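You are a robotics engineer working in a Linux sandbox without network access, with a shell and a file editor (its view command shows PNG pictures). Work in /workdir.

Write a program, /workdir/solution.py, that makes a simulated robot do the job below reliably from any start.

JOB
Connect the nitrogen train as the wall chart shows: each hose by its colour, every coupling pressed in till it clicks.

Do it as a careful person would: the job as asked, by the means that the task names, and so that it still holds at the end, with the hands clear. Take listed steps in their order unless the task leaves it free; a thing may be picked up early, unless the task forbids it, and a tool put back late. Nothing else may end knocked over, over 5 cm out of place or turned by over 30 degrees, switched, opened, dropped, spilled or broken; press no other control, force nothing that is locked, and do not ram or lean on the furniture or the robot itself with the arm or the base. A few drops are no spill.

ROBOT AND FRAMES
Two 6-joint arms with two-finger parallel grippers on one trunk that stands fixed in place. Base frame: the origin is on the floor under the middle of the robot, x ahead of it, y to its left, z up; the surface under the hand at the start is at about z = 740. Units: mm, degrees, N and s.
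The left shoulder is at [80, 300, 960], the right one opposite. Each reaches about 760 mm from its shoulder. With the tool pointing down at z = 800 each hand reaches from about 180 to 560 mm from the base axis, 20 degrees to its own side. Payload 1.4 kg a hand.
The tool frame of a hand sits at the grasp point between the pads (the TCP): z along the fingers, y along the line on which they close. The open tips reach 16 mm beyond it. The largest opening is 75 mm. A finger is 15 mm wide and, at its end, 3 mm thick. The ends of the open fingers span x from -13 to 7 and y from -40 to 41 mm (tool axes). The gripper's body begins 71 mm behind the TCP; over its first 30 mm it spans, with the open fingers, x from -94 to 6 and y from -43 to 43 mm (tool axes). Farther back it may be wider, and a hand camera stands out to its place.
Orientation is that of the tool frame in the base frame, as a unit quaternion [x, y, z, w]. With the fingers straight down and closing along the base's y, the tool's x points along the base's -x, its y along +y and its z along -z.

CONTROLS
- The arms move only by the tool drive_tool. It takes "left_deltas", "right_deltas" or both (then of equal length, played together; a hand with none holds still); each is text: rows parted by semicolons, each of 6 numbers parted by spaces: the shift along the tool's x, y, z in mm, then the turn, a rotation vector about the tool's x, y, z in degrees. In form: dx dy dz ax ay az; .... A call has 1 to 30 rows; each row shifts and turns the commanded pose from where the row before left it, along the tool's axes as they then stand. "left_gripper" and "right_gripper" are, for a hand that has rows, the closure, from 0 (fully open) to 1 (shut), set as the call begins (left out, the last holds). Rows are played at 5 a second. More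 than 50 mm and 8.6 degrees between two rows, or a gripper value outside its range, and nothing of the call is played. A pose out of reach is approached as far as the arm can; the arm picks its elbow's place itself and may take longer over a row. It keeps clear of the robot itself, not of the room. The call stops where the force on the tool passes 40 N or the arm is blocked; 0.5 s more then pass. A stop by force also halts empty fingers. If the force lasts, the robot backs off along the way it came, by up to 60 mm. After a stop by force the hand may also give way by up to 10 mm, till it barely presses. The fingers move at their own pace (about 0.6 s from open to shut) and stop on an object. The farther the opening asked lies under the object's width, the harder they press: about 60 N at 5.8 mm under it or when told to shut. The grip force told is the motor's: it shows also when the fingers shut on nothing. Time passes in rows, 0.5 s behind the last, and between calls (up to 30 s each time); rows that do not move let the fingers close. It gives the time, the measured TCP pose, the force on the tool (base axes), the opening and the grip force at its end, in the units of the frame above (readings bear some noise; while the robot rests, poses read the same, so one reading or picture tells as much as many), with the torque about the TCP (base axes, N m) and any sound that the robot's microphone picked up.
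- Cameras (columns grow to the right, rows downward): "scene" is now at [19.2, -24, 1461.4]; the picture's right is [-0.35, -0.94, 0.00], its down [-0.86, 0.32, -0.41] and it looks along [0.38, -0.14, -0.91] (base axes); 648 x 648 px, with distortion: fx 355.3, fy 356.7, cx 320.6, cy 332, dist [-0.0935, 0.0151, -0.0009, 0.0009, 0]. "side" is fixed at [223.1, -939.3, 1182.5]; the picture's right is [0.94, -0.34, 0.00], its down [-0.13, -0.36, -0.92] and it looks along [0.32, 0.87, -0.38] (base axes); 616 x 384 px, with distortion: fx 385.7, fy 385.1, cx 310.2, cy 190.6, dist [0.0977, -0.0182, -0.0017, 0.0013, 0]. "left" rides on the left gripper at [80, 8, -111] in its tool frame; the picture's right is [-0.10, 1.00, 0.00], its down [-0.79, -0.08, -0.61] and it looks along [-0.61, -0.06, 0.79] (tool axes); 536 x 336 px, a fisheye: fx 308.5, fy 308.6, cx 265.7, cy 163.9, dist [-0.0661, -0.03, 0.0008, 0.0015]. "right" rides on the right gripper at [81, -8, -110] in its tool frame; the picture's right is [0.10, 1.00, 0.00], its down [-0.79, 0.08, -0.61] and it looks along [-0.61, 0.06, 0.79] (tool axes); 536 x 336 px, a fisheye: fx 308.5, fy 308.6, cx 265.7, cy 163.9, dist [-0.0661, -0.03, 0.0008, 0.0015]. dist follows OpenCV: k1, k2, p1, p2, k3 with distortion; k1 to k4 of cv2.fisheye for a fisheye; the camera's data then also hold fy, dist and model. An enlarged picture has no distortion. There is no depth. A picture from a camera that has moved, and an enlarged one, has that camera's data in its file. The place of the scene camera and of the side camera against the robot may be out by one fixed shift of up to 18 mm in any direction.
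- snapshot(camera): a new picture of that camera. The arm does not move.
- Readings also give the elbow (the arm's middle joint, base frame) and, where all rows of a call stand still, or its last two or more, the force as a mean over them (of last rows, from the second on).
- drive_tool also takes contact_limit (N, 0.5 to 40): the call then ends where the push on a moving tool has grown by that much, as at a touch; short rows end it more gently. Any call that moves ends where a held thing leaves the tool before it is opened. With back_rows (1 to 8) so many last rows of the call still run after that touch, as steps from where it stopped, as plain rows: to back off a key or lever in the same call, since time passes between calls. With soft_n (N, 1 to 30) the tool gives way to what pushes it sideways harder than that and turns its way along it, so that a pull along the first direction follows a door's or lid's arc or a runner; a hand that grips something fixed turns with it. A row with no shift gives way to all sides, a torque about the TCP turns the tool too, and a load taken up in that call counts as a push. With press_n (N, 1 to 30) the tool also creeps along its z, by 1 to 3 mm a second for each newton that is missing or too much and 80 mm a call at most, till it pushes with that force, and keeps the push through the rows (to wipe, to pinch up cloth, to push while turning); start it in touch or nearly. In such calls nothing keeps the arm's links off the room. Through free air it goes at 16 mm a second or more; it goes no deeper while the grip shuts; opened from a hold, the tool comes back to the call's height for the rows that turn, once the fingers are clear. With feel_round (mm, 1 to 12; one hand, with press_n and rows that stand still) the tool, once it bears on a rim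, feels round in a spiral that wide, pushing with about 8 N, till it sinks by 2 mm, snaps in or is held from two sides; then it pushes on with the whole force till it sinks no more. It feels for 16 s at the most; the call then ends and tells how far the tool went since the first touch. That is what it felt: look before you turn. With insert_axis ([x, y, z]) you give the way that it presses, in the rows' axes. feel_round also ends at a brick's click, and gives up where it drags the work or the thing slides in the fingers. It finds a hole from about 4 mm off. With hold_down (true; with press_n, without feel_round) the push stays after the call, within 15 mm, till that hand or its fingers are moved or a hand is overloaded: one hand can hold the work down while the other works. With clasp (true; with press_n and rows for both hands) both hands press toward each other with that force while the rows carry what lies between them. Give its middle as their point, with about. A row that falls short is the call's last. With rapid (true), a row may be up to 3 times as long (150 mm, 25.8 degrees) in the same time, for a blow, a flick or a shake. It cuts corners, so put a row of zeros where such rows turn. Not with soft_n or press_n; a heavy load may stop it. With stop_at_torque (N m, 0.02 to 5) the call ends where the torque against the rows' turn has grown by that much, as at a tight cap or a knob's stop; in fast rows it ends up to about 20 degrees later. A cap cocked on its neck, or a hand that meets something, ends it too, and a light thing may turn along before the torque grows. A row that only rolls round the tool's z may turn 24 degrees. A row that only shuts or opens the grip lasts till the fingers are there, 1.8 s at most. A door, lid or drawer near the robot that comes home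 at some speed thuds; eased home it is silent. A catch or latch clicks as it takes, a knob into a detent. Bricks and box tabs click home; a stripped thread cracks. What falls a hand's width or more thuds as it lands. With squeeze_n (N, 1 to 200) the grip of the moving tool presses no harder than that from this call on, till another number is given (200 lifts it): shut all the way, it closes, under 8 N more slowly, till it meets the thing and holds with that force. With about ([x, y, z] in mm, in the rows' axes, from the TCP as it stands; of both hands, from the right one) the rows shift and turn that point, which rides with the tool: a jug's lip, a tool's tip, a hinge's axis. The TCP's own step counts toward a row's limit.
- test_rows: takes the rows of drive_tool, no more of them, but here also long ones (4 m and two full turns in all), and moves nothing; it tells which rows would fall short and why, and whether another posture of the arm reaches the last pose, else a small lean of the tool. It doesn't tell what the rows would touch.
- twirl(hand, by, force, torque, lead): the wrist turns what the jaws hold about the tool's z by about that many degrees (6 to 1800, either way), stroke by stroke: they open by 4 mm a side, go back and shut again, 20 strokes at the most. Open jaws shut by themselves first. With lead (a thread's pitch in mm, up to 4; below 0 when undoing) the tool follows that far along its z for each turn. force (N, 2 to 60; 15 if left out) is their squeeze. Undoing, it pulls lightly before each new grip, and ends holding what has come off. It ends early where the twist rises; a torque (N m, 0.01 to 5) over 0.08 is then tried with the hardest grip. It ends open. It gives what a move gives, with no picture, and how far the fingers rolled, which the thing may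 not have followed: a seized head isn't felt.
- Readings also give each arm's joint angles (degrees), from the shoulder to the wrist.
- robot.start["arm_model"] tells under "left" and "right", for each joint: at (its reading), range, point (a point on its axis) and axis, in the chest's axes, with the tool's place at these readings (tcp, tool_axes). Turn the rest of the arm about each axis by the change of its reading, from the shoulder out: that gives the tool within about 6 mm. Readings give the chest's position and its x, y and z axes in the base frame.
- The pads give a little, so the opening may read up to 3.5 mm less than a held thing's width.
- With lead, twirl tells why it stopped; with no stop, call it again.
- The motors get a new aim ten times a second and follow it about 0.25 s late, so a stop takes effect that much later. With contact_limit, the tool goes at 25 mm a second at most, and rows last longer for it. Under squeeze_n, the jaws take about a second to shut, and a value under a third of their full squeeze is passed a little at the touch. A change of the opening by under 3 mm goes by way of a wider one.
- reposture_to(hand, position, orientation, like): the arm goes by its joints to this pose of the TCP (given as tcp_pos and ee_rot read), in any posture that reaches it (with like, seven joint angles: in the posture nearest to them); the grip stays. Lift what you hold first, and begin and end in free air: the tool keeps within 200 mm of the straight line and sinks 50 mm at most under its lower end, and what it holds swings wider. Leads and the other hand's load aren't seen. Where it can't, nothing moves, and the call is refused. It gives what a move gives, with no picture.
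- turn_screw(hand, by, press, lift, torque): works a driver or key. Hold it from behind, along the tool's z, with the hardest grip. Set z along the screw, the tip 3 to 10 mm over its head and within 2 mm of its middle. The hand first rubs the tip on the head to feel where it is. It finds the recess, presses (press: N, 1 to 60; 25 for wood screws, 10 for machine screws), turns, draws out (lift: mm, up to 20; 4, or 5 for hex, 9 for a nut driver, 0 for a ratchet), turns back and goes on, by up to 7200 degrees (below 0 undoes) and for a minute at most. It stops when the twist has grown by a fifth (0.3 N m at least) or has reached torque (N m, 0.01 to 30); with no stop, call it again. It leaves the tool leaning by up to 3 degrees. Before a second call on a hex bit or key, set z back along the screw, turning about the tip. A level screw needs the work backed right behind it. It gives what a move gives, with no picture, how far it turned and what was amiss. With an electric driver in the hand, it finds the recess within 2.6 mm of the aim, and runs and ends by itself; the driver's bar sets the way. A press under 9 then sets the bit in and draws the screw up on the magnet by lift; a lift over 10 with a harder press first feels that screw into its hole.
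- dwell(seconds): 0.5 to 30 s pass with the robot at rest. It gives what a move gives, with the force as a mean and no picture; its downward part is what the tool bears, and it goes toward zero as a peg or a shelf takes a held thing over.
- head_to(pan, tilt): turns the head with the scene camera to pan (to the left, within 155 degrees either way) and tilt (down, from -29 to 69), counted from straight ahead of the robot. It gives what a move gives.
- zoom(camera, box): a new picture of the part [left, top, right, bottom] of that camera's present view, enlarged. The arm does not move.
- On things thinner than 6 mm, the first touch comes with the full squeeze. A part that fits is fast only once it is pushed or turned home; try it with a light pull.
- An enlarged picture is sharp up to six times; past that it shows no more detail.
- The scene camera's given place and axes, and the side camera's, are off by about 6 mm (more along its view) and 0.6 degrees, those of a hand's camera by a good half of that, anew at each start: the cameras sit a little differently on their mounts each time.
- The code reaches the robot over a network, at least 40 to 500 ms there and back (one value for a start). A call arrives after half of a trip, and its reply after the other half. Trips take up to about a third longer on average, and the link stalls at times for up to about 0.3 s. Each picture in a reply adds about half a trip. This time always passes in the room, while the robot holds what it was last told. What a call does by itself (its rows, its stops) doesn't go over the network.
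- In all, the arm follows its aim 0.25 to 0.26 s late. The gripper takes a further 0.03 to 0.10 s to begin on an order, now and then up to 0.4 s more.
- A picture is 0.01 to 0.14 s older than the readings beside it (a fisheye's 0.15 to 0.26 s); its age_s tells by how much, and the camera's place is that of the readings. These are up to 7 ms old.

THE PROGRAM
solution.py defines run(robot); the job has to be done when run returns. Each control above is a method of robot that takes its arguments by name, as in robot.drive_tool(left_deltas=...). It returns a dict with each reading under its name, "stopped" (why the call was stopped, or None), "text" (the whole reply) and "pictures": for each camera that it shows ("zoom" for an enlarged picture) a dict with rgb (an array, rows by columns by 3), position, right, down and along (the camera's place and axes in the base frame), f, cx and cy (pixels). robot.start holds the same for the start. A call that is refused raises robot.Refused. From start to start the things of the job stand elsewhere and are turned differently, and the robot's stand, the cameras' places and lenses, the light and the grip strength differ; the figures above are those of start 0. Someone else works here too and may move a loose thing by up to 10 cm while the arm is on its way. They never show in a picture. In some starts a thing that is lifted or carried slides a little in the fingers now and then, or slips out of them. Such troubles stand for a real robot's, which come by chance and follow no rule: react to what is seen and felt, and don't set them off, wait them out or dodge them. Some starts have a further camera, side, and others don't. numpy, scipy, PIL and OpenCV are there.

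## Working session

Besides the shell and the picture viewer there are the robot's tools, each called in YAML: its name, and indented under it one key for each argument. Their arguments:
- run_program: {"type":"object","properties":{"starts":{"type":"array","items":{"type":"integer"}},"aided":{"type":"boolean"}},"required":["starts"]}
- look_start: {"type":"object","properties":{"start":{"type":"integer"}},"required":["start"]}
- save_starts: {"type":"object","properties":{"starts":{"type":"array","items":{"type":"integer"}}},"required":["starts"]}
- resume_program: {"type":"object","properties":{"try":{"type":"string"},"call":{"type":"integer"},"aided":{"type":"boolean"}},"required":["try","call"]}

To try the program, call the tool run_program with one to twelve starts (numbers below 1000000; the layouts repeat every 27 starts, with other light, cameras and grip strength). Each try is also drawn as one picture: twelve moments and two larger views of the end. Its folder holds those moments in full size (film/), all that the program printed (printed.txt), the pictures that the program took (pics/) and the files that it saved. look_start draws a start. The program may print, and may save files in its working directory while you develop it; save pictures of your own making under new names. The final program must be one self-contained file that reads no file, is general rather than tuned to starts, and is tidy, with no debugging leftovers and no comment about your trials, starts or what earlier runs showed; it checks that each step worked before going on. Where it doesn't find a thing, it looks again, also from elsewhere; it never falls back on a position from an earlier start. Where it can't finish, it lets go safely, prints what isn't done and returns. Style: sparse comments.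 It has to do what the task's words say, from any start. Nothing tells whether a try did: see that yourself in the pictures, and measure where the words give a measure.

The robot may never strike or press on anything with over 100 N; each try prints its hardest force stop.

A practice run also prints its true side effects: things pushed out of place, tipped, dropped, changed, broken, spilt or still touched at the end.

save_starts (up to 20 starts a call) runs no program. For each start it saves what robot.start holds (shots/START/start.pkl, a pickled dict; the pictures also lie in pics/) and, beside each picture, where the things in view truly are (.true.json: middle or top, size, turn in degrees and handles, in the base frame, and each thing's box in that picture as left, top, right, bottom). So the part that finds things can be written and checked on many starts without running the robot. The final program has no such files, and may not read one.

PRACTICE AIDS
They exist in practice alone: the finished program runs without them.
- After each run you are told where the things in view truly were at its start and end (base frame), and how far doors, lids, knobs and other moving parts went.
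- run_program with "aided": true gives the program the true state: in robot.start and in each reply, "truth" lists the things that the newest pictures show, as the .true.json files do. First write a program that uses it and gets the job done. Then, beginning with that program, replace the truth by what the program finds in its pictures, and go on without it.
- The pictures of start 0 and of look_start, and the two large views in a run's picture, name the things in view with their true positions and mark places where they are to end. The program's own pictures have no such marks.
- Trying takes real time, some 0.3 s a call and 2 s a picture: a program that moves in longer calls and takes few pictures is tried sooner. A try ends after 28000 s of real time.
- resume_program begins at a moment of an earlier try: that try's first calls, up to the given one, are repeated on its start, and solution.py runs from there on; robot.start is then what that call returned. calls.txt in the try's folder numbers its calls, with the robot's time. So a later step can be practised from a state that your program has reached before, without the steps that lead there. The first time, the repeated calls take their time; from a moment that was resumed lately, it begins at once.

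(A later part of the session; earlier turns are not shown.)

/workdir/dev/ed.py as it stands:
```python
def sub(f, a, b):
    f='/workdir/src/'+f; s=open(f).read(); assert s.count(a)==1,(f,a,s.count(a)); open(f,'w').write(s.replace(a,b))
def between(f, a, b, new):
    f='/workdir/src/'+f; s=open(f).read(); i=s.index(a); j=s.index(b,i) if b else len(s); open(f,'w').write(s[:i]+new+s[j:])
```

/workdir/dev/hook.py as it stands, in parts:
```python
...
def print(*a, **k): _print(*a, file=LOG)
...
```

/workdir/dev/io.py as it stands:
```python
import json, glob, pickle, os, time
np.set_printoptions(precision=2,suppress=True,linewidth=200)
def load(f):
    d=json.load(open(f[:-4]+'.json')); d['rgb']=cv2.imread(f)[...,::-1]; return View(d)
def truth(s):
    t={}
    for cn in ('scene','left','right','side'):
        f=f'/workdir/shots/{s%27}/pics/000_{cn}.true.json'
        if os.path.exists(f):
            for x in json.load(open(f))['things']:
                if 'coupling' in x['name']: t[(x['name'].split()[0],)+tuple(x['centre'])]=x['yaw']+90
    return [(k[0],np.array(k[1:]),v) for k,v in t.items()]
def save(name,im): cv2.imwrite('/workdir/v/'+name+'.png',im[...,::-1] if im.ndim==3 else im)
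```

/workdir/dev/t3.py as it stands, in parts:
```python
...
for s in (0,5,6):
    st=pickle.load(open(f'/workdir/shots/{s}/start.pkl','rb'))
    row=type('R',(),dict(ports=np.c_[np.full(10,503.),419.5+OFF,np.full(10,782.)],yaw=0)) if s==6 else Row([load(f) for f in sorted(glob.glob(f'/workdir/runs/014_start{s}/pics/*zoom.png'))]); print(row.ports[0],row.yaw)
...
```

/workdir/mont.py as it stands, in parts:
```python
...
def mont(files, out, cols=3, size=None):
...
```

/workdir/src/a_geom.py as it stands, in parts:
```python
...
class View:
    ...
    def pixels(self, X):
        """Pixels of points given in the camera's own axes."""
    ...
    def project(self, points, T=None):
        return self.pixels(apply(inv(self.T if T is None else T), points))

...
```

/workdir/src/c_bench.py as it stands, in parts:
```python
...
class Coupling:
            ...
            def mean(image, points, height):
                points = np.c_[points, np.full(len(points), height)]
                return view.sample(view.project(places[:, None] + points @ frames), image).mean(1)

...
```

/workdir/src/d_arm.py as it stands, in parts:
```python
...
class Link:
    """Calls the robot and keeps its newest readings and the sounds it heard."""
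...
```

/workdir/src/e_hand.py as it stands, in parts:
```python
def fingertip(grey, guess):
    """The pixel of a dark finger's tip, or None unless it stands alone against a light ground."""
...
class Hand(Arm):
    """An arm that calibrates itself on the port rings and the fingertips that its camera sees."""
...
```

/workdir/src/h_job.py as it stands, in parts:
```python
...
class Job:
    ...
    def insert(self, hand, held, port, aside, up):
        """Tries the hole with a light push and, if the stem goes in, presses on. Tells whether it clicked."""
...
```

run_program:
  starts: [0,1,2]
  aided: true

```text
start 0: the program ran to its end; ended at 993 s after 854 calls; force stops 0; side effects: none; picture: runs/019_start0/film.png
truly, at the start (base frame, mm): blue hose middle [230.0, 51.0, 743.0]; blue coupling middle [332.0, 77.0, 747.0], turned -90.0 degrees; blue coupling middle [332.0, 27.0, 747.0], turned -89.0 degrees; red hose middle [329.0, 166.0, 743.0]; red coupling middle [434.0, 165.0, 747.0], turned -105.0 degrees; red coupling middle [421.0, 116.0, 747.0], turned -105.0 degrees; yellow hose middle [261.0, -318.0, 743.0]; yellow coupling middle [346.0, -256.0, 747.0], turned -68.0 degrees; yellow coupling middle [364.0, -303.0, 747.0], turned -68.0 degrees; green hose middle [301.0, -46.0, 743.0]; green coupling middle [404.0, -68.0, 747.0], turned -116.0 degrees; green coupling middle [381.0, -113.0, 747.0], turned -116.0 degrees; black hose middle [287.0, -476.0, 743.0]; black coupling middle [366.0, -407.0, 747.0], turned -63.0 degrees; black coupling middle [389.0, -452.0, 747.0], turned -62.0 degrees
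truly, at the end (base frame, mm): blue hose middle [260.0, 88.0, 743.0]; blue coupling middle [363.0, 69.0, 747.0], turned -113.0 degrees; blue coupling middle [346.0, 36.0, 747.0], turned -107.0 degrees; red hose middle [366.0, 71.0, 782.0]; red coupling middle [448.0, 161.0, 782.0], turned -87.0 degrees; red coupling middle [448.0, -56.0, 782.0], turned -92.0 degrees; yellow hose middle [357.0, -221.0, 765.0]; yellow coupling middle [448.0, -109.0, 782.0], turned -88.0 degrees; yellow coupling middle [448.0, -326.0, 782.0], turned -92.0 degrees; green hose middle [354.0, -278.0, 760.0]; green coupling middle [448.0, -192.0, 782.0], turned -89.0 degrees; green coupling middle [448.0, -378.0, 781.0], turned -91.0 degrees; black hose middle [319.0, -278.0, 753.0]; black coupling middle [441.0, -245.0, 780.0], turned -86.0 degrees; black coupling middle [385.0, -384.0, 747.0], turned -128.0 degrees; funnel middle [-60.0, 690.0, 962.0], turned -160.0 degrees
plugged 6 {'blue': 3, 'green': 0, 'yellow': 0, 'black': 3, 'red': 0} real 1884

start 1: the program ran to its end; ended at 278 s after 199 calls; force stops 0; side effects: none; picture: runs/019_start1/film.png
truly, at the start (base frame, mm): blue hose middle [350.0, 27.0, 745.0]; blue coupling middle [427.0, 89.0, 747.0], turned -67.0 degrees; blue coupling middle [457.0, 52.0, 748.0], turned -66.0 degrees; red hose middle [377.0, 196.0, 743.0]; red coupling middle [457.0, 264.0, 747.0], turned -64.0 degrees; red coupling middle [479.0, 220.0, 747.0], turned -63.0 degrees; yellow hose middle [317.0, -224.0, 743.0]; yellow coupling middle [419.0, -212.0, 747.0], turned -98.0 degrees; yellow coupling middle [418.0, -262.0, 747.0], turned -99.0 degrees; green hose middle [354.0, 9.0, 745.0]; green coupling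 middle [463.0, -26.0, 747.0], turned -117.0 degrees; green coupling middle [412.0, -75.0, 747.0], turned -129.0 degrees; black hose middle [343.0, -354.0, 743.0]; black coupling middle [452.0, -347.0, 747.0], turned -98.0 degrees; black coupling middle [436.0, -394.0, 747.0], turned -99.0 degrees
truly, at the end (base frame, mm): blue hose middle [401.0, 236.0, 761.0]; blue coupling middle [498.0, 313.0, 782.0], turned -90.0 degrees; blue coupling middle [497.0, 153.0, 782.0], turned -92.0 degrees; red hose middle [377.0, 197.0, 743.0]; red coupling middle [457.0, 264.0, 747.0], turned -64.0 degrees; red coupling middle [479.0, 220.0, 747.0], turned -64.0 degrees; yellow hose middle [317.0, -224.0, 743.0]; yellow coupling middle [419.0, -212.0, 747.0], turned -98.0 degrees; yellow coupling middle [418.0, -262.0, 747.0], turned -99.0 degrees; green hose middle [381.0, 118.0, 746.0]; green coupling middle [445.0, 37.0, 747.0], turned -158.0 degrees; green coupling middle [386.0, 6.0, 747.0], turned -164.0 degrees; black hose middle [343.0, -354.0, 743.0]; black coupling middle [452.0, -347.0, 747.0], turned -98.0 degrees; black coupling middle [436.0, -394.0, 747.0], turned -99.0 degrees
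plugged 1 {'blue': 5} real 426

start 2: the program ran to its end; ended at 211 s after 180 calls; force stops 0; side effects: none; picture: runs/019_start2/film.png
truly, at the start (base frame, mm): blue hose middle [327.0, 83.0, 745.0]; blue coupling middle [396.0, 156.0, 747.0], turned -58.0 degrees; blue coupling middle [428.0, 121.0, 748.0], turned -57.0 degrees; red hose middle [303.0, 301.0, 743.0]; red coupling middle [408.0, 306.0, 747.0], turned -101.0 degrees; red coupling middle [399.0, 257.0, 747.0], turned -101.0 degrees; yellow hose middle [363.0, -130.0, 743.0]; yellow coupling middle [461.0, -90.0, 747.0], turned -82.0 degrees; yellow coupling middle [468.0, -140.0, 747.0], turned -82.0 degrees; green hose middle [327.0, 68.0, 745.0]; green coupling middle [447.0, 36.0, 747.0], turned -115.0 degrees; green coupling middle [349.0, -47.0, 747.0], turned -153.0 degrees; black hose middle [243.0, -331.0, 743.0]; black coupling middle [334.0, -280.0, 747.0], turned -74.0 degrees; black coupling middle [348.0, -328.0, 747.0], turned -74.0 degrees
truly, at the end (base frame, mm): blue hose middle [397.0, 287.0, 763.0]; blue coupling middle [498.0, 363.0, 782.0], turned -89.0 degrees; blue coupling middle [492.0, 204.0, 781.0], turned -93.0 degrees; red hose middle [303.0, 301.0, 743.0]; red coupling middle [408.0, 306.0, 747.0], turned -101.0 degrees; red coupling middle [399.0, 257.0, 747.0], turned -101.0 degrees; yellow hose middle [363.0, -130.0, 743.0]; yellow coupling middle [461.0, -90.0, 747.0], turned -82.0 degrees; yellow coupling middle [468.0, -140.0, 747.0], turned -82.0 degrees; green hose middle [371.0, 168.0, 748.0]; green coupling middle [421.0, 74.0, 747.0], turned -168.0 degrees; green coupling middle [347.0, 58.0, 747.0], turned -178.0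 degrees; black hose middle [243.0, -331.0, 743.0]; black coupling middle [334.0, -280.0, 747.0], turned -74.0 degrees; black coupling middle [348.0, -328.0, 747.0], turned -74.0 degrees
plugged 1 {'blue': 5} real 342
```

```bash
cd /workdir; grep -v "settle 0\|settle 1" runs/019_start0/log.txt | cut -c1-230 | head -120
```

```text
[25 28s] calib left True 8 [3, 4, 3, 7, 5, 1, 2, 4] [-0.1  0.3  0.7  0.4 -0.4  2.5 12.1 17.8  2.8 -3.5 -1.2 -4.2  0.1 -2.   3.8  0.1  0.   0.2]
[42 54s] calib right True 8 [2, 4, 4, 8, 5, 4, 2, 4] [-0.3  0.2  0.7  3.9  0.1 -0.3 25.6 15.2 -4.1 -3.   1.5 -5.6  2.3  3.1 -1.5 -0.3 -0.  -0.1]
[46 59s] scene offset [ 5.  15.1  0. ]
[46 59s] SURVEY 1 blu(134,42,0|0.99) blu(135,92,2|0.99) red(44,133,-14|0.98) red(32,182,-14|0.97) yel(101,-290,22|0.99) yel(121,-244,24|0.99) gre(83,-96,-26|0.98) gre(61,-51,-24|0.97) bla(101,-395,26|0.96) bla(78,-439,24|0.95)
[86 59s] SHIFT left blue y92 st-3 tilt15 turn0 open32 clutter0 cost1 sweep None [375.4  93.8]
[89 72s]    seen 0.99 [-0.  -0.5  0. ] -1.5 err before [ 0.1 -0.5 -0.5 -2.  -1. ] after [ 0.1  0.1 -0.5 -0.5 -1. ]
[92 77s]    grip 15.1 F [-0.8, 1.0, 2.9] true-nominal [ 1.  -1.9 -1.5] yaw -1 pitch -1
[99 87s] SURVEY 2 blu(131,42,-8|0.99) blu(95,92,-6|0.98) red(44,133,-16|0.98) red(32,182,-14|0.98) yel(101,-290,22|0.99) yel(121,-244,24|0.99) gre(83,-96,-26|0.98) gre(61,-51,-24|0.97) bla(101,-395,26|0.96) bla(78,-439,24|0.95)
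[114 87s] PLUG right green y-96 st-3 tilt44 turn0 open32 clutter0 cost-2 sweep None 8
[117 98s]    seen 0.99 [-0.9  1.8  0. ] 0.0 err before [-1.1  0.5 -0.5  0.  -1. ] after [-0.3 -1.3 -0.5  0.  -1. ]
[120 103s]    grip 15.1 F [-1.4, -0.9, 1.1] true-nominal [-0.1 -0.2 -0.7] yaw -1 pitch -1
[122 108s]    locate 2 [ 1.6  1.7 -0.5  0.3  0.   0. ]
[132 120s]    INSERT 8 (0, 0) False 3N:3.2/1 11N:5.6/1 0N:1.6/0
[135 123s]    settle 2 [-1.2  0.4 -0.8] [ 0.1  0.  -0.4] true-nominal [-1.6 -0.2 -0.2] yaw -0 pitch 0
[140 131s]    INSERT 8 (0, -4) False 3N:3.2/1 11N:5.7/1 0N:2.2/0
[146 142s]   ! snap None []
[146 142s]    INSERT 8 (0, 4) True 3N:4.7/2 11N:12.1/8 21N:15.0/13
[152 148s] SURVEY 3 blu(131,42,-8|0.99) blu(95,92,-8|0.98) red(45,133,-16|0.98) red(32,182,-14|0.97) yel(119,-245,24|0.99) yel(101,-290,22|0.99) gre(96,-209,46|0.98) bla(77,-439,24|0.95) bla(100,-394,30|0.77)
[164 148s] PLUG right green y-209 st-3 tilt44 turn0 open32 clutter0 cost-4 sweep None 5
[167 155s]    seen 0.96 [-0.4 -0.3  0. ] 1.5 err before [ 1.2  0.2 -0.5 -1.  -0. ] after [ 1.5  0.3 -0.5 -2.5 -0. ]
[170 160s]    grip 15.0 F [-0.8, -0.3, 1.0] true-nominal [3.8 1.3 0.4] yaw 1 pitch 1
[182 176s]    INSERT 5 (0, 0) False 3N:0.2/-0 11N:2.7/1 0N:-1.0/-0
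[186 179s]    settle 3 [ 0.1 -0.7 -0.1] [ 0.3 -0.4 -0.2] true-nominal [ 1.7 -1.  -0.7] yaw 0 pitch -0
[191 187s]    INSERT 5 (0, -4) False 3N:-0.0/-0 11N:2.7/1 0N:-1.5/-0
[194 190s]    settle 2 [ 1.2  0.5 -0.3] [-0.3 -0.8  0.3] true-nominal [ 1.5 -1.  -0.3] yaw -0 pitch -2
[198 199s]   ! snap None []
[198 199s]    INSERT 5 (0, 4) True 3N:3.1/3 11N:9.2/8 21N:12.2/13
[204 207s] SURVEY 4 blu(131,42,-8|0.99) blu(95,92,-8|0.98) red(45,133,-16|0.98) red(32,182,-14|0.97) yel(102,-290,22|0.96) yel(120,-245,24|0.94) bla(101,-395,28|0.95) bla(78,-439,24|0.95)
[216 207s] PLUG right yellow y-290 st-3 tilt44 turn0 open32 clutter0 cost-6 sweep None 7
[219 214s]    seen 0.99 [-1.3 -0.6  0. ] 1.5 err before [ 0.5 -0.2 -0.5  0.  -1. ] after [ 1.8  0.2 -0.5 -1.5 -1. ]
[222 218s]    grip 15.1 F [-0.4, -0.4, 1.8] true-nominal [3.9 0.  1.2] yaw 2 pitch 0
[234 233s]    INSERT 7 (0, 0) False 3N:-1.1/0 11N:1.0/1 0N:-3.1/-1
[241 243s]    INSERT 7 (0, -4) False 3N:-1.0/1 11N:0.9/1 0N:-2.1/0
[250 251s]    settle 8 [-1.6 -0.1 -3.4] [0.4 0.3 0. ] true-nominal [2.7 1.6 0.3] yaw 1 pitch 0
[254 260s]   ! snap None []
[254 260s]    INSERT 7 (0, 4) True 3N:1.7/3 11N:7.9/8 21N:10.9/13
[260 266s] SURVEY 5 blu(131,42,-8|0.99) blu(95,92,-8|0.98) red(45,133,-16|0.98) red(32,182,-14|0.97) yel(83,-215,38|0.98) bla(78,-439,24|0.95) bla(101,-395,28|0.93)
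[270 266s] PLUG right yellow y-215 st-3 tilt44 turn0 open32 clutter0 cost-4 sweep None 4
[273 273s]    seen 0.98 [-1.1  0.2  0. ] 0.0 err before [ 1.7 -0.5 -0.5 -1.  -0. ] after [ 2.8 -0.8 -0.5 -1.  -0. ]
[277 279s]    grip 15.0 F [0.1, -0.7, 1.2] true-nominal [-0.3  0.5 -0.4] yaw 0 pitch -1
[289 295s]    INSERT 4 (0, 0) False 3N:3.6/1 11N:6.2/1 0N:1.1/-1
[296 304s]    INSERT 4 (0, -4) False 3N:3.8/-0 11N:6.3/1 0N:1.8/-0
[302 315s]   ! snap None []
[302 315s]    INSERT 4 (0, 4) True 3N:5.7/3 11N:13.4/8 21N:15.7/13
[308 324s] SURVEY 6 blu(131,42,-8|0.99) blu(95,92,-6|0.98) red(45,133,-16|0.98) red(32,182,-14|0.97) bla(78,-439,24|0.95) bla(101,-395,26|0.94)
[318 324s] PLUG right black y-395 st-3 tilt44 turn0 open32 clutter0 cost-8 sweep None 6
[321 330s]    seen 0.91 [-1.8 -1.4  0. ] 5.5000000000000036 err before [ 1.8 -0.7 -0.5  1.  -1. ] after [ 3.6 -0.3 -0.5 -4.5 -1. ]
[325 336s]    grip 15.1 F [-1.9, -1.5, 4.5] true-nominal [3.7 0.2 0.1] yaw 1 pitch -1
[337 351s]    INSERT 6 (0, 0) False 3N:-0.3/-0 11N:1.7/1 0N:-1.7/-0
[344 361s]    INSERT 6 (0, -4) False 3N:-0.5/-0 11N:1.9/1 0N:-2.2/-1
[348 364s]    settle 3 [ 1.  -0.6 -1.1] [ 0.8 -0.6  0.2] true-nominal [2.  2.1 1.3] yaw 1 pitch -2
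[351 370s]   ! None stopped in row 6 (right hand): the arm was blocked; the commanded pose is now the measured one []
the right arm: stopped in row 6 (right hand): the arm was blocked; the commanded pose is now the measured one
[358 378s] SURVEY 7 blu(131,42,-8|0.99) blu(95,92,-8|0.98) red(44,133,-16|0.98) red(32,182,-14|0.97) bla(87,-360,-42|0.81) bla(12,-238,2|0.78)
[367 378s] PLUG left red y133 st-3 tilt44 turn0 open32 clutter0 cost-3 sweep None 3
[370 386s]    seen 0.98 [-1.6  0.1  0. ] 0.0 err before [-0.7 -0.2 -0.5  1.  -1. ] after [ 0.9 -0.2 -0.5  1.  -1. ]
[376 393s]    settle 3 [-0.8  1.2  1.1] [-0.2 -0.1 -0.2]
[377 394s]    grip 15.1 F [0.8, -0.7, 0.9] true-nominal [ 2.4 -0.1 -0.6] yaw 1 pitch -1
[391 408s]    settle 8 [-6.6  7.2 -6.7] [ 0.8 -0.3 -0.8] true-nominal [ 1.1 -0.  -0.2] yaw 1 pitch -1
[396 416s]    INSERT 3 (0, 0) False 3N:1.8/3 3N:1.1/0 11N:3.9/0 0N:-2.7/-2
[402 424s]    INSERT 3 (0, -4) False 3N:1.0/0 11N:3.8/0 0N:-3.0/-2
[411 432s]    settle 8 [-0.3  1.  -2.1] [-0.1 -0.7 -0.3] true-nominal [ 0.8  0.3 -0.6] yaw 0 pitch -2
[416 440s]    INSERT 3 (0, 4) False 3N:0.9/0 11N:4.0/0 0N:-2.6/-1
[425 448s]    settle 8 [-6.3  5.4 -6. ] [ 1.2 -0.5  0.2] true-nominal [ 1.7  0.1 -0.8] yaw -0 pitch -1
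[430 455s]    INSERT 3 (4, 0) False 3N:0.9/0 11N:3.8/0 0N:-2.2/-1
[439 463s]    settle 8 [-3.   4.1 -4.8] [-0.6 -0.5 -0.6] true-nominal [ 1.5  0.2 -1. ] yaw -0 pitch -2
[443 472s]   ! snap None []
[443 472s]    INSERT 3 (-4, 0) True 3N:2.5/1 11N:10.8/7 21N:11.2/12
[449 481s] SURVEY 8 blu(130,41,-10|0.99) blu(102,80,-10|0.93) red(86,123,54|0.98) bla(87,-360,-42|0.81) bla(11,-239,0|0.78)
[458 481s] PLUG left red y123 st-3 tilt44 turn0 open32 clutter0 cost-2 sweep None 1
[462 492s]    seen 0.96 [4.7 0.3 0. ] -1.499999999999993 err before [-1.3  0.9  1.5 -2.   9. ] after [-6.   0.5  1.5 -0.5  9. ]
[470 500s]    settle 5 [-3.   1.5  3.4] [-0.5  0.3 -1. ]
[471 502s]    grip 15.2 F [-1.5, 1.6, 0.7] true-nominal [-5.8 -0.4 -0.6] yaw 1 pitch 7
[473 505s]    locate 2 [ 0.2 -1.9 -0.  -0.   0.  -0.1]
[485 516s]    settle 8 [-0.9 -1.2  2.4] [-1.  -1.4 -0.6] true-nominal [-5.2  0.3  0.4] yaw 1 pitch 4
[491 538s]   ! snap None []
[492 539s]    INSERT 1 (0, 0) True 3N:5.4/-0 11N:12.0/5 21N:13.4/8 25N:14.6/10 29N:16.6/12
[498 547s] SURVEY 9 blu(101,80,-14|0.93) blu(129,41,-10|0.80) bla(87,-360,-42|0.81) bla(12,-238,2|0.78)
[507 547s] PLUG left blue y80 st-3 tilt44 turn0 open32 clutter0 cost-2 sweep None 0
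[510 556s]    seen 0.96 [0.2 1.1 0. ] 1.7763568394002505e-15 err before [-1.3  0.4 -0.5  0.  -0. ] after [-1.5 -0.7 -0.5  0.  -0. ]
[518 564s]    settle 5 [-0.8  0.7  1.7] [-0.8 -0.4 -0.4]
[519 566s]    grip 15.0 F [-0.3, 0.1, 2.7] true-nominal [-0.3 -0.8 -2.1] yaw 0 pitch -2
[533 580s]    settle 8 [-6.3 -7.8 -1.9] [-1.3  1.5 -1. ] true-nominal [ 0.2 -1.2 -1.8] yaw 0 pitch 3
[538 589s]    INSERT 0 (0, 0) False 3N:-0.8/-1 11N:1.6/-0 0N:-5.7/-5
[547 597s]    settle 8 [-3.1 -7.5  0.9] [-1.8 -0.2 -1. ] true-nominal [ 0.9 -0.4 -1.8] yaw 0 pitch -1
[552 605s]    INSERT 0 (0, -4) False 3N:-0.9/-1 11N:1.5/-0 0N:-3.1/-2
[561 613s]    settle 8 [-3.8 -8.1  0.4] [-1.7  0.  -0.8] true-nominal [ 0.6 -0.8 -1.4] yaw -0 pitch -1
[566 621s]    INSERT 0 (0, 4) False 3N:-0.4/-1 11N:1.9/-0 0N:-4.2/-4
[575 629s]    settle 8 [ -3.8 -12.    0.5] [-2.3  0.5 -2.1] true-nominal [ 0.6 -0.3 -1.7] yaw 0 pitch 0
[580 637s]    INSERT 0 (4, 0) False 3N:-0.8/-1 11N:1.7/-0 0N:-4.8/-4
[589 645s]    settle 8 [-3.9 -6.  -0.6] [-1.5  0.4 -1.1] true-nominal [ 0.8  0.  -1.6] yaw 0 pitch 0
[594 653s]    INSERT 0 (-4, 0) False 3N:-0.8/-1 11N:1.5/-0 0N:-4.1/-3
[603 661s]    settle 8 [-1.5 -8.   2.6] [-1.5 -0.2 -0.8] true-nominal [ 0.3 -0.9 -1.5] yaw -0 pitch -1
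[608 670s]    INSERT 0 (0, -8) False 3N:-0.8/-1 11N:1.6/-0 0N:-3.5/-3
the coupling did not click
[615 682s] SURVEY 10 blu(124,46,-16|0.99) blu(103,84,-16|0.80) bla(87,-360,-42|0.81) bla(12,-238,2|0.78)
[617 682s] PLUG right black y-360 st-3 tilt44 turn0 open32 clutter0 cost-7 sweep 32 9
[620 687s]    seen 0.84 [-2.1  0.1  0. ] 3.0 err before [ 2.4 -0.1 -0.5 -3.  -0. ] after [ 4.5 -0.8 -0.5 -6.  -0. ]
[632 701s]    settle 8 [-0.6 -3.5  1.4] [-0.4  0.  -0.7]
[638 706s]    settle 5 [ 2.2 -3.8  4. ] [-0.3 -0.8 -0.9]
the fingers did not get down beside the coupling
[644 712s] SURVEY 11 blu(124,46,-16|0.99) blu(103,84,-16|0.80) bla(12,-238,2|0.79) bla(84,-363,-50|0.73)
[646 712s] PLUG right black y-363 st1 tilt44 turn0 open32 clutter0 cost-5 sweep 32 9
[649 717s]    seen 0.77 [-6.1  0.5  0. ] 5.0 err before [-2.2  0.4 -0.5  5.  -0. ] after [ 3.9 -1.  -0.5  0.  -0. ]
[661 730s]    settle 8 [-3.9 -2.3 -0.8] [-0.4  0.2 -0.2]
[667 736s]    settle 5 [-0.5 -3.7  1.5] [-0.2  0.3 -0.7]
[668 737s]    grip 15.0 F [0.2, -0.3, 0.4] true-nominal [ 2.6  0.7 -1.7] yaw 0 pitch -1
[676 746s]    settle 2 [-1.4  0.4 -0.2] [0.2 0.1 0.2] true-nominal [ 0.9  2.1 -2.9] yaw -0 pitch -1
[681 754s]    INSERT 9 (0, 0) False 3N:0.9/0 11N:3.5/1 0N:-2.2/-1
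[686 758s]    settle 4 [-1.8  1.1 -0.2] [-0.5 -0.3 -0.4] true-nominal [ 1.3  1.2 -3.7] yaw -0 pitch -1
[691 765s]    INSERT 9 (0, -4) False 3N:0.4/0 11N:3.3/1 0N:-2.6/-2
[695 769s]    settle 3 [ 1.6  0.3 -0.8] [-0.2 -0.8  0.1] true-nominal [ 1.8  2.2 -3.9] yaw 0 pitch -3
[700 776s]    INSERT 9 (0, 4) False 3N:1.3/1 11N:3.4/1 0N:-1.4/-1
[704 780s]    settle 3 [-1.2 -0.   0.5] [ 0.1 -0.3  0.2] true-nominal [ 1.7  1.5 -3.3] yaw -0 pitch -1
[709 788s]    INSERT 9 (4, 0) False 3N:0.6/1 11N:3.6/1 0N:-0.8/0
[713 791s]    settle 3 [-1.8  0.4 -0.6] [ 0.3  0.  -0. ] true-nominal [ 1.3  3.  -3.4] yaw 0 pitch -1
[722 816s]    INSERT 9 (-4, 0) False 3N:0.3/2 11N:3.5/2 21N:-0.1/1 25N:0.1/1 29N:0.5/1 0N:-3.6/-2
[726 819s]    settle 3 [-0.2  0.6  0.2] [-0.2 -0.7  0. ] true-nominal [ 1.7  0.9 -2.9] yaw 0 pitch -3
[735 844s]    INSERT 9 (0, -8) False 3N:0.2/1 11N:3.5/1 21N:0.4/0 25N:-0.5/0 29N:0.2/0 0N:-2.5/-1
the coupling did not click
```

```bash
cd /workdir; for s in 1 2; do cut -c1-230 runs/019_start$s/log.txt | head -42; done
```

```text
[25 27s] calib left False 8 [] [0. 0. 0. 0. 0. 0. 0. 0. 0. 0. 0. 0. 0. 0. 0. 0. 0. 0.]
[41 46s] calib left False 16 [] [0. 0. 0. 0. 0. 0. 0. 0. 0. 0. 0. 0. 0. 0. 0. 0. 0. 0.]
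[57 64s] calib left True 24 [3, 5, 4, 8, 5, 3, 1, 4, 3, 4, 3, 8, 5, 3, 2, 4, 3, 4, 3, 7, 5, 1, 2, 4] [ -0.5   0.3   0.7  -2.5   2.    2.3 -13.6  -0.6   1.4  -3.1  -0.8  -5.5  -2.6  -0.6   0.2  -0.5  -0.1   0.2]
[74 88s] calib right False 8 [] [0. 0. 0. 0. 0. 0. 0. 0. 0. 0. 0. 0. 0. 0. 0. 0. 0. 0.]
[90 108s] calib right False 16 [] [0. 0. 0. 0. 0. 0. 0. 0. 0. 0. 0. 0. 0. 0. 0. 0. 0. 0.]
[106 126s] calib right True 24 [3, 5, 4, 7, 5, 3, 1, 5, 3, 5, 5, 7, 6, 3, 2, 4, 3, 5, 4, 7, 6, 4, 2, 5] [-0.   0.6  0.3 -0.9 -0.7  2.  -3.  -1.5 -0.1 -4.   3.5 -6.2  0.5 -2.6 -5.  -0.3  0.   0.1]
[110 132s] scene offset [-4.6  5.4  0. ]
[110 132s] SURVEY 1 blu(87,92,24|0.97) blu(57,56,28|0.95) red(34,223,28|0.93) red(58,267,28|0.86) yel(96,-206,-6|0.97) yel(97,-256,-8|0.96) gre(103,-67,-40|0.98) gre(52,-18,-28|0.96) bla(81,-388,-10|0.96) bla(65,-341,-8|0.95)
[110 132s] PLUG left blue y92 st-3 tilt44 turn0 open32 clutter0 cost-2 sweep None 0
[112 139s]    locate 5 [-0.9 -1.7  0.2 -0.1  0.  -0.3]
[113 139s]    seen 0.98 [-3.6 -0.6  0. ] -1.5 err before [ 0.2 -0.4 -0.5 -1.  -0. ] after [ 3.7  0.4 -0.5  0.5 -0. ]
[114 141s]    settle 0 [-0.1  0.3  1.7] [0.1 0.3 0.2]
[115 142s]    settle 0 [-1.   0.1  1.2] [0.2 0.4 0.1]
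[116 144s]    grip 14.8 F [-0.7, -0.1, 1.0] true-nominal [ 5.  -0.3 -0.9] yaw 1 pitch 0
[124 153s]    settle 2 [-1.4 -0.8  0.5] [-0.1 -0.1  0. ] true-nominal [ 6.6  1.1 -0.5] yaw -0 pitch -1
[128 163s]   ! snap None []
[128 163s]    INSERT 0 (0, 0) True 3N:-1.1/4 11N:5.8/9 21N:9.5/15
[134 168s] SURVEY 2 blu(65,115,-54|0.98) red(34,224,28|0.93) red(57,267,28|0.86) yel(96,-206,-6|0.97) yel(97,-256,-6|0.96) gre(68,34,-62|0.98) gre(125,1,-70|0.98) bla(80,-388,-10|0.96) bla(65,-341,-8|0.95)
[134 168s] PLUG left blue y115 st1 tilt44 turn0 open25 clutter1 cost7 sweep None 2
[137 174s]    seen 0.96 [ 3.9 -2.2  0. ] 5.5 err before [0.4 0.2 2.5 3.  8. ] after [-3.3  2.2  2.5 -2.5  8. ]
[138 176s]    settle 0 [-1.7 -0.6  0.6] [ 0.1  0.5 -0.1]
[139 178s]    settle 0 [-1.2  1.1 -0.5] [-0.   0.3  0.2]
[140 179s]    grip 14.4 F [0.5, 0.9, 1.7] true-nominal [-3.   1.   2.8] yaw -4 pitch 8
[149 188s]    settle 3 [-2.4  0.8 -0.5] [ 0.6  0.7 -0. ] true-nominal [-3.5 -0.5  3.2] yaw -3 pitch 9
[156 210s]   ! snap stopped in row 19 (left hand): the arm was blocked; the commanded pose is now the measured one []
the left arm: stopped in row 19 (left hand): the arm was blocked; the commanded pose is now the measured one
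[163 218s] SURVEY 3 blu(5,168,-2|0.82) red(34,224,28|0.93) red(57,267,28|0.86) yel(97,-206,-6|0.97) yel(97,-256,-8|0.96) gre(68,49,-68|0.98) gre(126,18,-74|0.98) bla(80,-388,-10|0.96) bla(65,-341,-8|0.95)
[163 218s] SHIFT left blue y168 st-26 tilt44 turn0 open22 clutter0 cost8 sweep None [443.9 127.9]
[165 225s]    locate 4 [-0.  -2.6 -0.2 -0.1  0.  -0.2]
[166 225s]    seen 0.00 [0.5 1.  0. ] 0.0 err before [-11.4 -10.2  34.5   0.   -0. ] after [-11.8 -11.2  34.5   0.   -0. ]
the blue coupling is not where it was seen
[172 233s] SURVEY 4 blu(5,168,-2|0.82) red(34,224,28|0.93) red(57,267,28|0.86) yel(96,-206,-6|0.97) yel(97,-256,-8|0.96) gre(68,49,-68|0.98) gre(126,18,-74|0.98) bla(81,-388,-10|0.96) bla(65,-341,-6|0.95)
[172 233s] SHIFT left blue y168 st-26 tilt44 turn20 open22 clutter0 cost21 sweep None [443.9 127.9]
[175 240s]    seen 0.44 [-1.7  5.9  0. ] 0.0 err before [-11.4 -10.2  34.5   0.   -0. ] after [ -9.7 -16.1  34.5   0.   -0. ]
the blue coupling is not where it was seen
[181 248s] SURVEY 5 blu(5,168,-2|0.82) red(34,223,28|0.93) red(57,267,28|0.86) yel(96,-206,-6|0.97) yel(97,-256,-8|0.96) gre(68,49,-68|0.98) gre(126,18,-74|0.98) bla(80,-388,-10|0.96) bla(65,-341,-8|0.95)
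[181 248s] SHIFT left blue y168 st-26 tilt44 turn0 open22 clutter0 cost34 sweep None [443.9 127.9]
[184 255s]    seen 0.00 [-0.   0.5  0. ] 0.0 err before [-11.4 -10.2  34.5   0.   -0. ] after [-11.4 -10.7  34.5   0.   -0. ]
the blue coupling is not where it was seen
[190 263s] SURVEY 6 blu(5,168,-2|0.82) red(34,224,28|0.93) red(57,267,28|0.86) yel(96,-206,-6|0.97) yel(97,-256,-6|0.96) gre(68,49,-68|0.98) gre(126,18,-74|0.98) bla(81,-388,-10|0.96) bla(65,-341,-8|0.95)
[190 263s] SHIFT left blue y168 st-26 tilt44 turn20 open22 clutter0 cost47 sweep None [443.9 127.9]
[193 269s]    seen 0.46 [-2.2  5.9  0. ] 0.0 err before [-11.4 -10.2  34.5   0.   -0. ] after [ -9.2 -16.1  34.5   0.   -0. ]
[25 26s] calib left True 8 [4, 4, 3, 8, 4, 4, 1, 4] [  0.7   0.4   1.5   0.9   0.6  -0.1  31.3 -11.7   2.3  -3.4  -0.3  -5.4  -3.8  -1.2  -3.   -0.3  -0.2   0.1]
[42 48s] calib right True 8 [4, 5, 3, 7, 6, 4, 2, 5] [ -1.5   0.5   0.3  -1.2  -2.    1.1   8.5 -14.5   2.6  -3.6   2.7  -4.5  -1.1  -0.3  -3.3  -0.4  -0.   -0.1]
[46 53s] scene offset [ 14.7 -13.5   0. ]
[46 53s] SURVEY 1 blu(118,140,32|0.98) blu(86,105,32|0.90) red(117,244,-12|0.98) red(108,293,-12|0.98) yel(54,-105,10|0.96) yel(47,-155,6|0.95) gre(164,-54,-64|0.98) gre(68,23,-28|0.93) bla(183,-294,16|0.96) bla(169,-342,14|0.96)
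[51 53s] PLUG left blue y140 st-3 tilt44 turn0 open32 clutter0 cost-3 sweep None 0
[54 57s]    seen 0.98 [-1.1  0.1  0. ] -2.9999999999999964 err before [-2.6  0.7 -0.5  0.  -1. ] after [-1.5  0.8 -0.5  3.  -1. ]
[55 59s]    settle 0 [-2.   1.   0.9] [ 0.1  0.2 -0.2]
[56 60s]    settle 0 [0.5 0.6 0.9] [-0.2 -0.1  0.3]
[57 61s]    grip 15.2 F [-1.3, 1.2, 1.4] true-nominal [-2.  -0.8 -0.5] yaw 1 pitch -1
[64 70s]    settle 1 [-1.9  0.4 -0.9] [-0.1  0.5 -0.1] true-nominal [-3.5  1.4 -0.3] yaw 1 pitch 1
[68 79s]   ! snap None []
[68 79s]    INSERT 0 (0, 0) True 3N:2.0/-2 11N:9.5/4 21N:12.9/9
[74 84s] SURVEY 2 blu(71,143,-58|0.95) red(117,244,-12|0.98) red(108,293,-12|0.98) yel(55,-105,10|0.96) yel(47,-155,6|0.95) gre(91,61,-66|0.94) gre(167,40,-84|0.94) bla(169,-342,14|0.96) bla(183,-294,16|0.96)
[78 84s] PLUG left blue y143 st-3 tilt44 turn0 open32 clutter0 cost-3 sweep None 2
[81 91s]    seen 0.96 [ 3.3 -0.3  0. ] 3.999999999999993 err before [-1.5 -0.5  1.5  5.   5. ] after [-4.8 -0.3  1.5  1.   5. ]
[82 92s]    settle 0 [-1.7 -1.6  1. ] [-0.1  0.4 -0.2]
[86 96s]    settle 3 [-2.3  0.1  0.4] [1.2 0.2 0.3]
[87 97s]    grip 14.6 F [0.2, -0.1, 0.3] true-nominal [-3.2 -1.2  1.2] yaw -1 pitch 6
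[94 104s]    settle 1 [-1.5  0.4 -1. ] [0.4 0.5 0. ] true-nominal [-5.1  0.4  1.7] yaw -1 pitch 5
[99 112s]    INSERT 2 (0, 0) False 3N:4.7/-2 11N:6.8/-2 0N:3.4/-2
[103 115s]    settle 3 [-1.9  0.   1.1] [0.1 0.2 0. ] true-nominal [-4.7  0.8  1.8] yaw -0 pitch 3
[108 123s]    INSERT 2 (0, -4) False 3N:4.1/-3 11N:6.5/-2 0N:3.6/-3
[117 130s]    settle 8 [-0.1  0.3 -3.1] [0.5 0.2 0. ] true-nominal [-5.5  0.5  1. ] yaw -0 pitch 3
[122 138s]    INSERT 2 (0, 4) False 3N:4.1/-3 11N:6.6/-2 0N:2.6/-3
[126 142s]    settle 3 [-1.1 -0.5 -0.3] [ 1.2 -0.1  0.7] true-nominal [-5.5  0.7  1.4] yaw -0 pitch 2
[129 147s]   ! None stopped in row 6 (left hand): the arm was blocked; the commanded pose is now the measured one []
the left arm: stopped in row 6 (left hand): the arm was blocked; the commanded pose is now the measured one
[136 155s] SURVEY 3 blu(5,199,-6|0.94) red(107,293,-12|0.98) red(116,244,-12|0.94) yel(54,-105,10|0.96) yel(47,-155,6|0.95) gre(91,68,-78|0.94) gre(164,54,-90|0.93) bla(169,-342,14|0.96) bla(183,-294,16|0.96)
[138 155s] SHIFT left blue y199 st-26 tilt44 turn0 open22 clutter0 cost8 sweep None [467.3 233. ]
[141 161s]    seen 0.00 [-0.5  0.4  0. ] 0.0 err before [-19.7 -10.2  33.5   3.   -1. ] after [-19.2 -10.6  33.5   3.   -1. ]
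the blue coupling is not where it was seen
[147 168s] SURVEY 4 blu(5,199,-6|0.94) red(107,293,-12|0.97) red(116,244,-12|0.95) yel(54,-105,10|0.96) yel(47,-155,6|0.95) gre(91,67,-76|0.94) gre(164,54,-90|0.93) bla(169,-342,14|0.96) bla(183,-294,16|0.96)
[149 168s] SHIFT left blue y199 st-26 tilt44 turn20 open22 clutter0 cost20 sweep None [467.3 233. ]
[152 175s]    seen 0.44 [-5.2  1.5  0. ] 0.0 err before [-19.7 -10.2  33.5   3.   -1. ] after [-14.5 -11.7  33.5   3.   -1. ]
the blue coupling is not where it was seen
[158 183s] SURVEY 5 blu(5,199,-6|0.94) red(107,293,-12|0.97) red(116,244,-12|0.94) yel(54,-105,10|0.96) yel(47,-155,6|0.95) gre(91,68,-76|0.94) gre(164,54,-90|0.93) bla(169,-342,14|0.96) bla(183,-294,16|0.96)
[160 183s] SHIFT left blue y199 st-26 tilt44 turn0 open22 clutter0 cost33 sweep None [467.3 233. ]
[163 189s]    seen 0.00 [ 0.1 -0.5  0. ] 0.0 err before [-19.7 -10.2  33.5   3.   -1. ] after [-19.8  -9.7  33.5   3.   -1. ]
the blue coupling is not where it was seen
[169 196s] SURVEY 6 blu(5,199,-6|0.94) red(107,293,-12|0.97) red(116,244,-12|0.94) yel(54,-105,10|0.96) yel(47,-155,6|0.95) gre(91,67,-76|0.94) gre(164,54,-90|0.93) bla(183,-294,16|0.96) bla(169,-342,14|0.96)
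[171 196s] SHIFT left blue y199 st-26 tilt44 turn20 open22 clutter0 cost46 sweep None [467.3 233. ]
[174 203s]    seen 0.50 [-2.1  5.8  0. ] 12.0 err before [-19.7 -10.2  33.5   3.   -1. ] after [-20.7 -13.2  33.5  -9.   -1. ]
```

View /workdir/runs/019_start0/film.png

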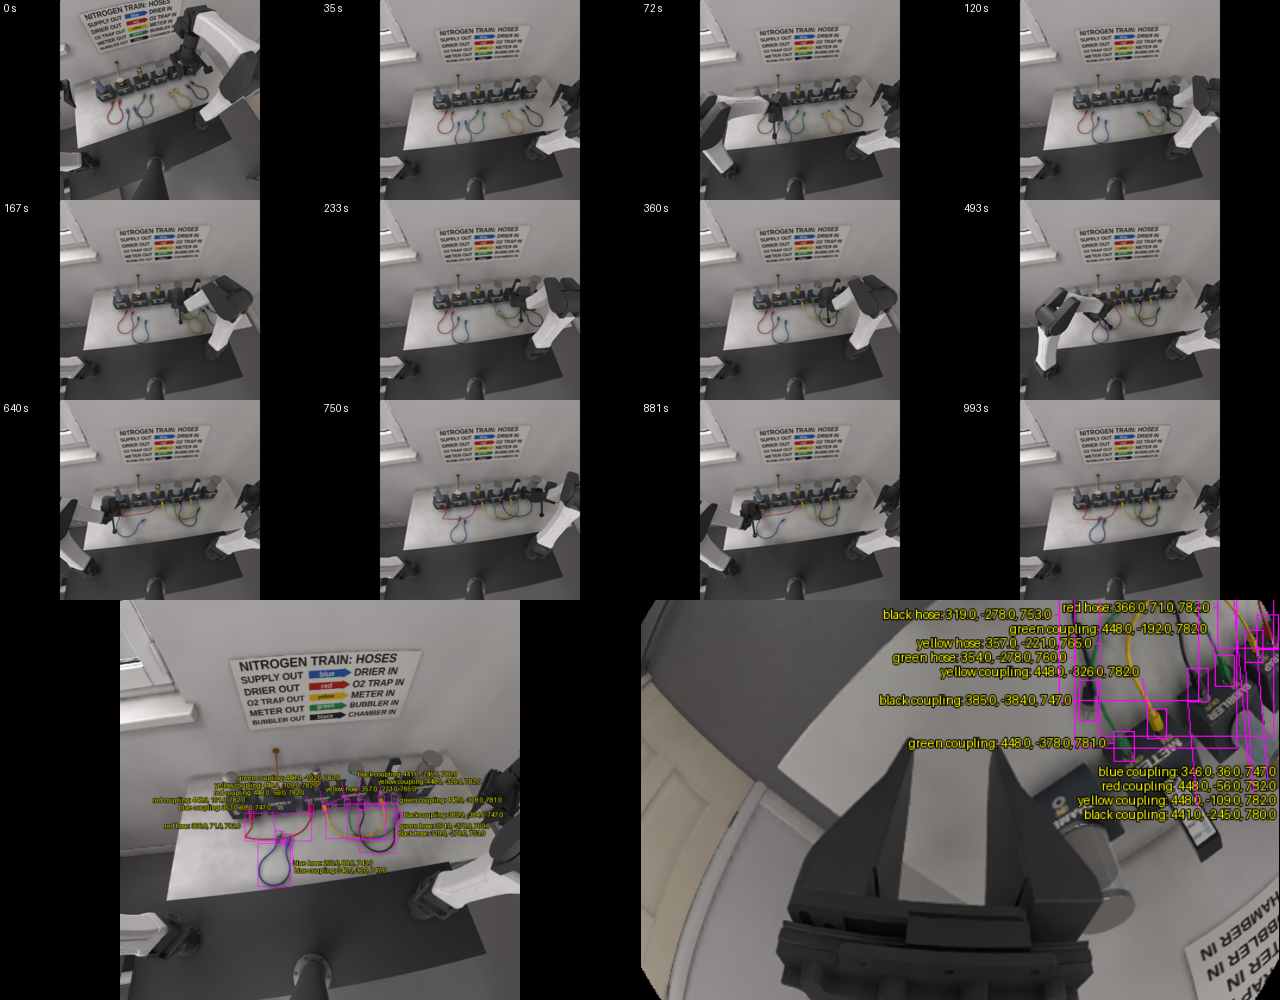

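```bash
cd /workdir
cat > dev/t9.py <<'EOF'
exec(''.join(open(f).read() for f in sorted(__import__('glob').glob('/workdir/src/*.py')))); exec(open('/workdir/dev/io.py').read())
import sys; sys.path.insert(0,'/workdir'); from mont import mont
ims=[]
st=pickle.load(open(f'shots/1/start.pkl','rb'))
for side in ('left','right'):
    h=Hand(Link(type('R',(),dict(start=st))),side)
    for y in (39.1,-39.1):
      for f in sorted(glob.glob(f'runs/019_start1/pics/*_{side}.png'))[1:9]:
        v=load(f); g=h.whole.project(np.array([7,y,16]),h.given_mount); c=np.round(g).astype(int)-22
        a=cv2.resize(v.rgb[c[1]:c[1]+48,c[0]:c[0]+45,::-1],None,fx=4,fy=4,interpolation=cv2.INTER_CUBIC); p=fingertip(v.rgb.mean(2),g)
        if p is not None: cv2.circle(a,tuple(((p-c)*4+1.5).astype(int)),3,(0,255,255),-1)
        ims.append(a)
mont(ims,'v/m.png',8,150)
EOF
python3 dev/t9.py
```

```text
(no output)
```

View /workdir/v/m.png

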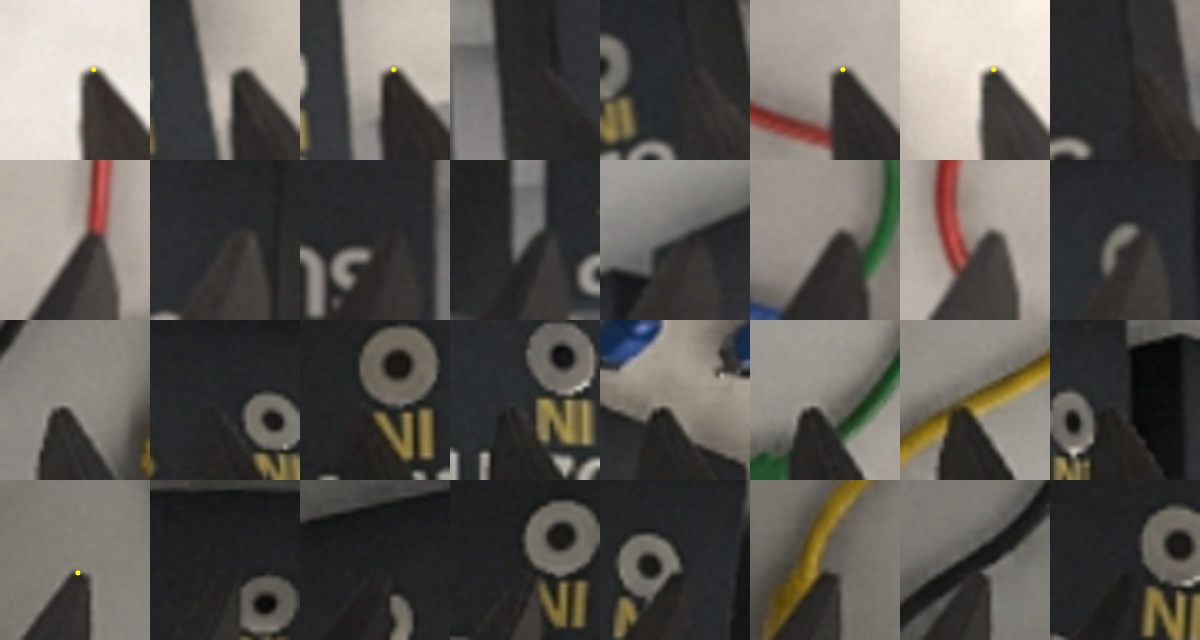

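```bash
cd /workdir; python3 - <<'EOF'
exec(open('/workdir/dev/ed.py').read())
between('e_hand.py','def fingertip','class Hand','''def fingertip(views, guess):
    """The pixel of a dark finger's tip, from the views that show it against a light ground, or None."""
    u, v = corner = np.round(guess).astype(int) - 22
    crops = np.array([view.rgb[v:v + 48, u:u + 45].max(2) for view in views], np.float32)
    weights = np.maximum(np.percentile(crops[:, 8:32], 40, (1, 2)) / np.percentile(crops[:, -4:], 8, (1, 2)) - 1.3, 0)
    if np.count_nonzero(weights) < 2:
        return None
    area = cv2.resize(np.average(crops, 0, np.minimum(weights, 0.5)), None, fx=4, fy=4, interpolation=cv2.INTER_CUBIC)
    row, column = np.mgrid[-16:40, -36:37]
    wedges = [np.float32((row < 0) | (side * column < -7 - 0.1 * row) | (side * column > 7 + 0.75 * row)) for side in (1, -1)]
    match = np.max([cv2.matchTemplate(area, cv2.GaussianBlur(wedge, (0, 0), 2), cv2.TM_CCOEFF_NORMED) for wedge in wedges], 0)
    i, j = np.unravel_index(match.argmax(), match.shape)
    return corner + (np.array([j + 36, i + 14.5]) - 1.5) / 4 if match[i, j] > 0.85 else None


''')
between('e_hand.py','        greys = [','        if pixels[0] is None','''        pixels = [fingertip([view for _, view in shots], self.whole.project(tip, self.given_mount)) for tip in tips]
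''')
EOF
cat > dev/t8.py <<'EOF'
src=''.join(open(f).read() for f in sorted(__import__('glob').glob('/workdir/src/*.py')))
exec(src.replace("    return corner + (np.array([j + 36","    print('(%.2f n%d)'%(match[i,j],np.count_nonzero(weights)),end=' ')\n    return corner + (np.array([j + 36")); exec(open('/workdir/dev/io.py').read())
for run in sorted(glob.glob('runs/019*')):
  s=int(run.split('start')[1]); st=pickle.load(open(f'shots/{s}/start.pkl','rb'))
  for side in ('left','right'):
    h=Hand(Link(type('R',(),dict(start=st))),side)
    V=[load(f) for f in sorted(glob.glob(run+f'/pics/*_{side}.png'))[1:25 if s==1 else 9]]
    for y in (39.1,-39.1):
        g=h.whole.project(np.array([7,y,16]),h.given_mount)
        print(run[5:],side,end=' ')
        for k in range(0,len(V),8):
            p=fingertip(V[k:k+8],g); print(None if p is None else p-g,end=' ')
        print()
EOF
python3 dev/t8.py
```

```text
019_start0 left (0.96 n5) [0.71 2.36] 
019_start0 left (0.92 n4) [-1.38  2.82] 
019_start0 right (0.94 n6) [-6.32 -8.42] 
019_start0 right (0.93 n4) [-2.75 -7.97] 
019_start1 left (0.96 n5) [ 4.84 -2.29] (0.96 n6) [ 4.84 -2.29] (0.95 n6) [ 4.84 -2.29] 
019_start1 left (0.89 n4) [ 6.58 -2.28] (0.94 n5) [ 6.58 -2.53] (0.94 n6) [ 6.33 -2.28] 
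019_start1 right (0.94 n6) [-4.97  3.05] (0.91 n6) [-4.97  3.3 ] (0.89 n6) [-5.22  3.05] 
019_start1 right (0.93 n4) [1.97 4.08] (0.93 n4) [1.97 4.08] (0.94 n5) [1.97 4.08] 
019_start2 left (0.96 n4) [6.18 0.71] 
019_start2 left (0.92 n5) [11.35  0.21] 
019_start2 right (0.92 n7) [-0.7  -1.47] 
019_start2 right (0.97 n4) [ 4.51 -1.29] 
```

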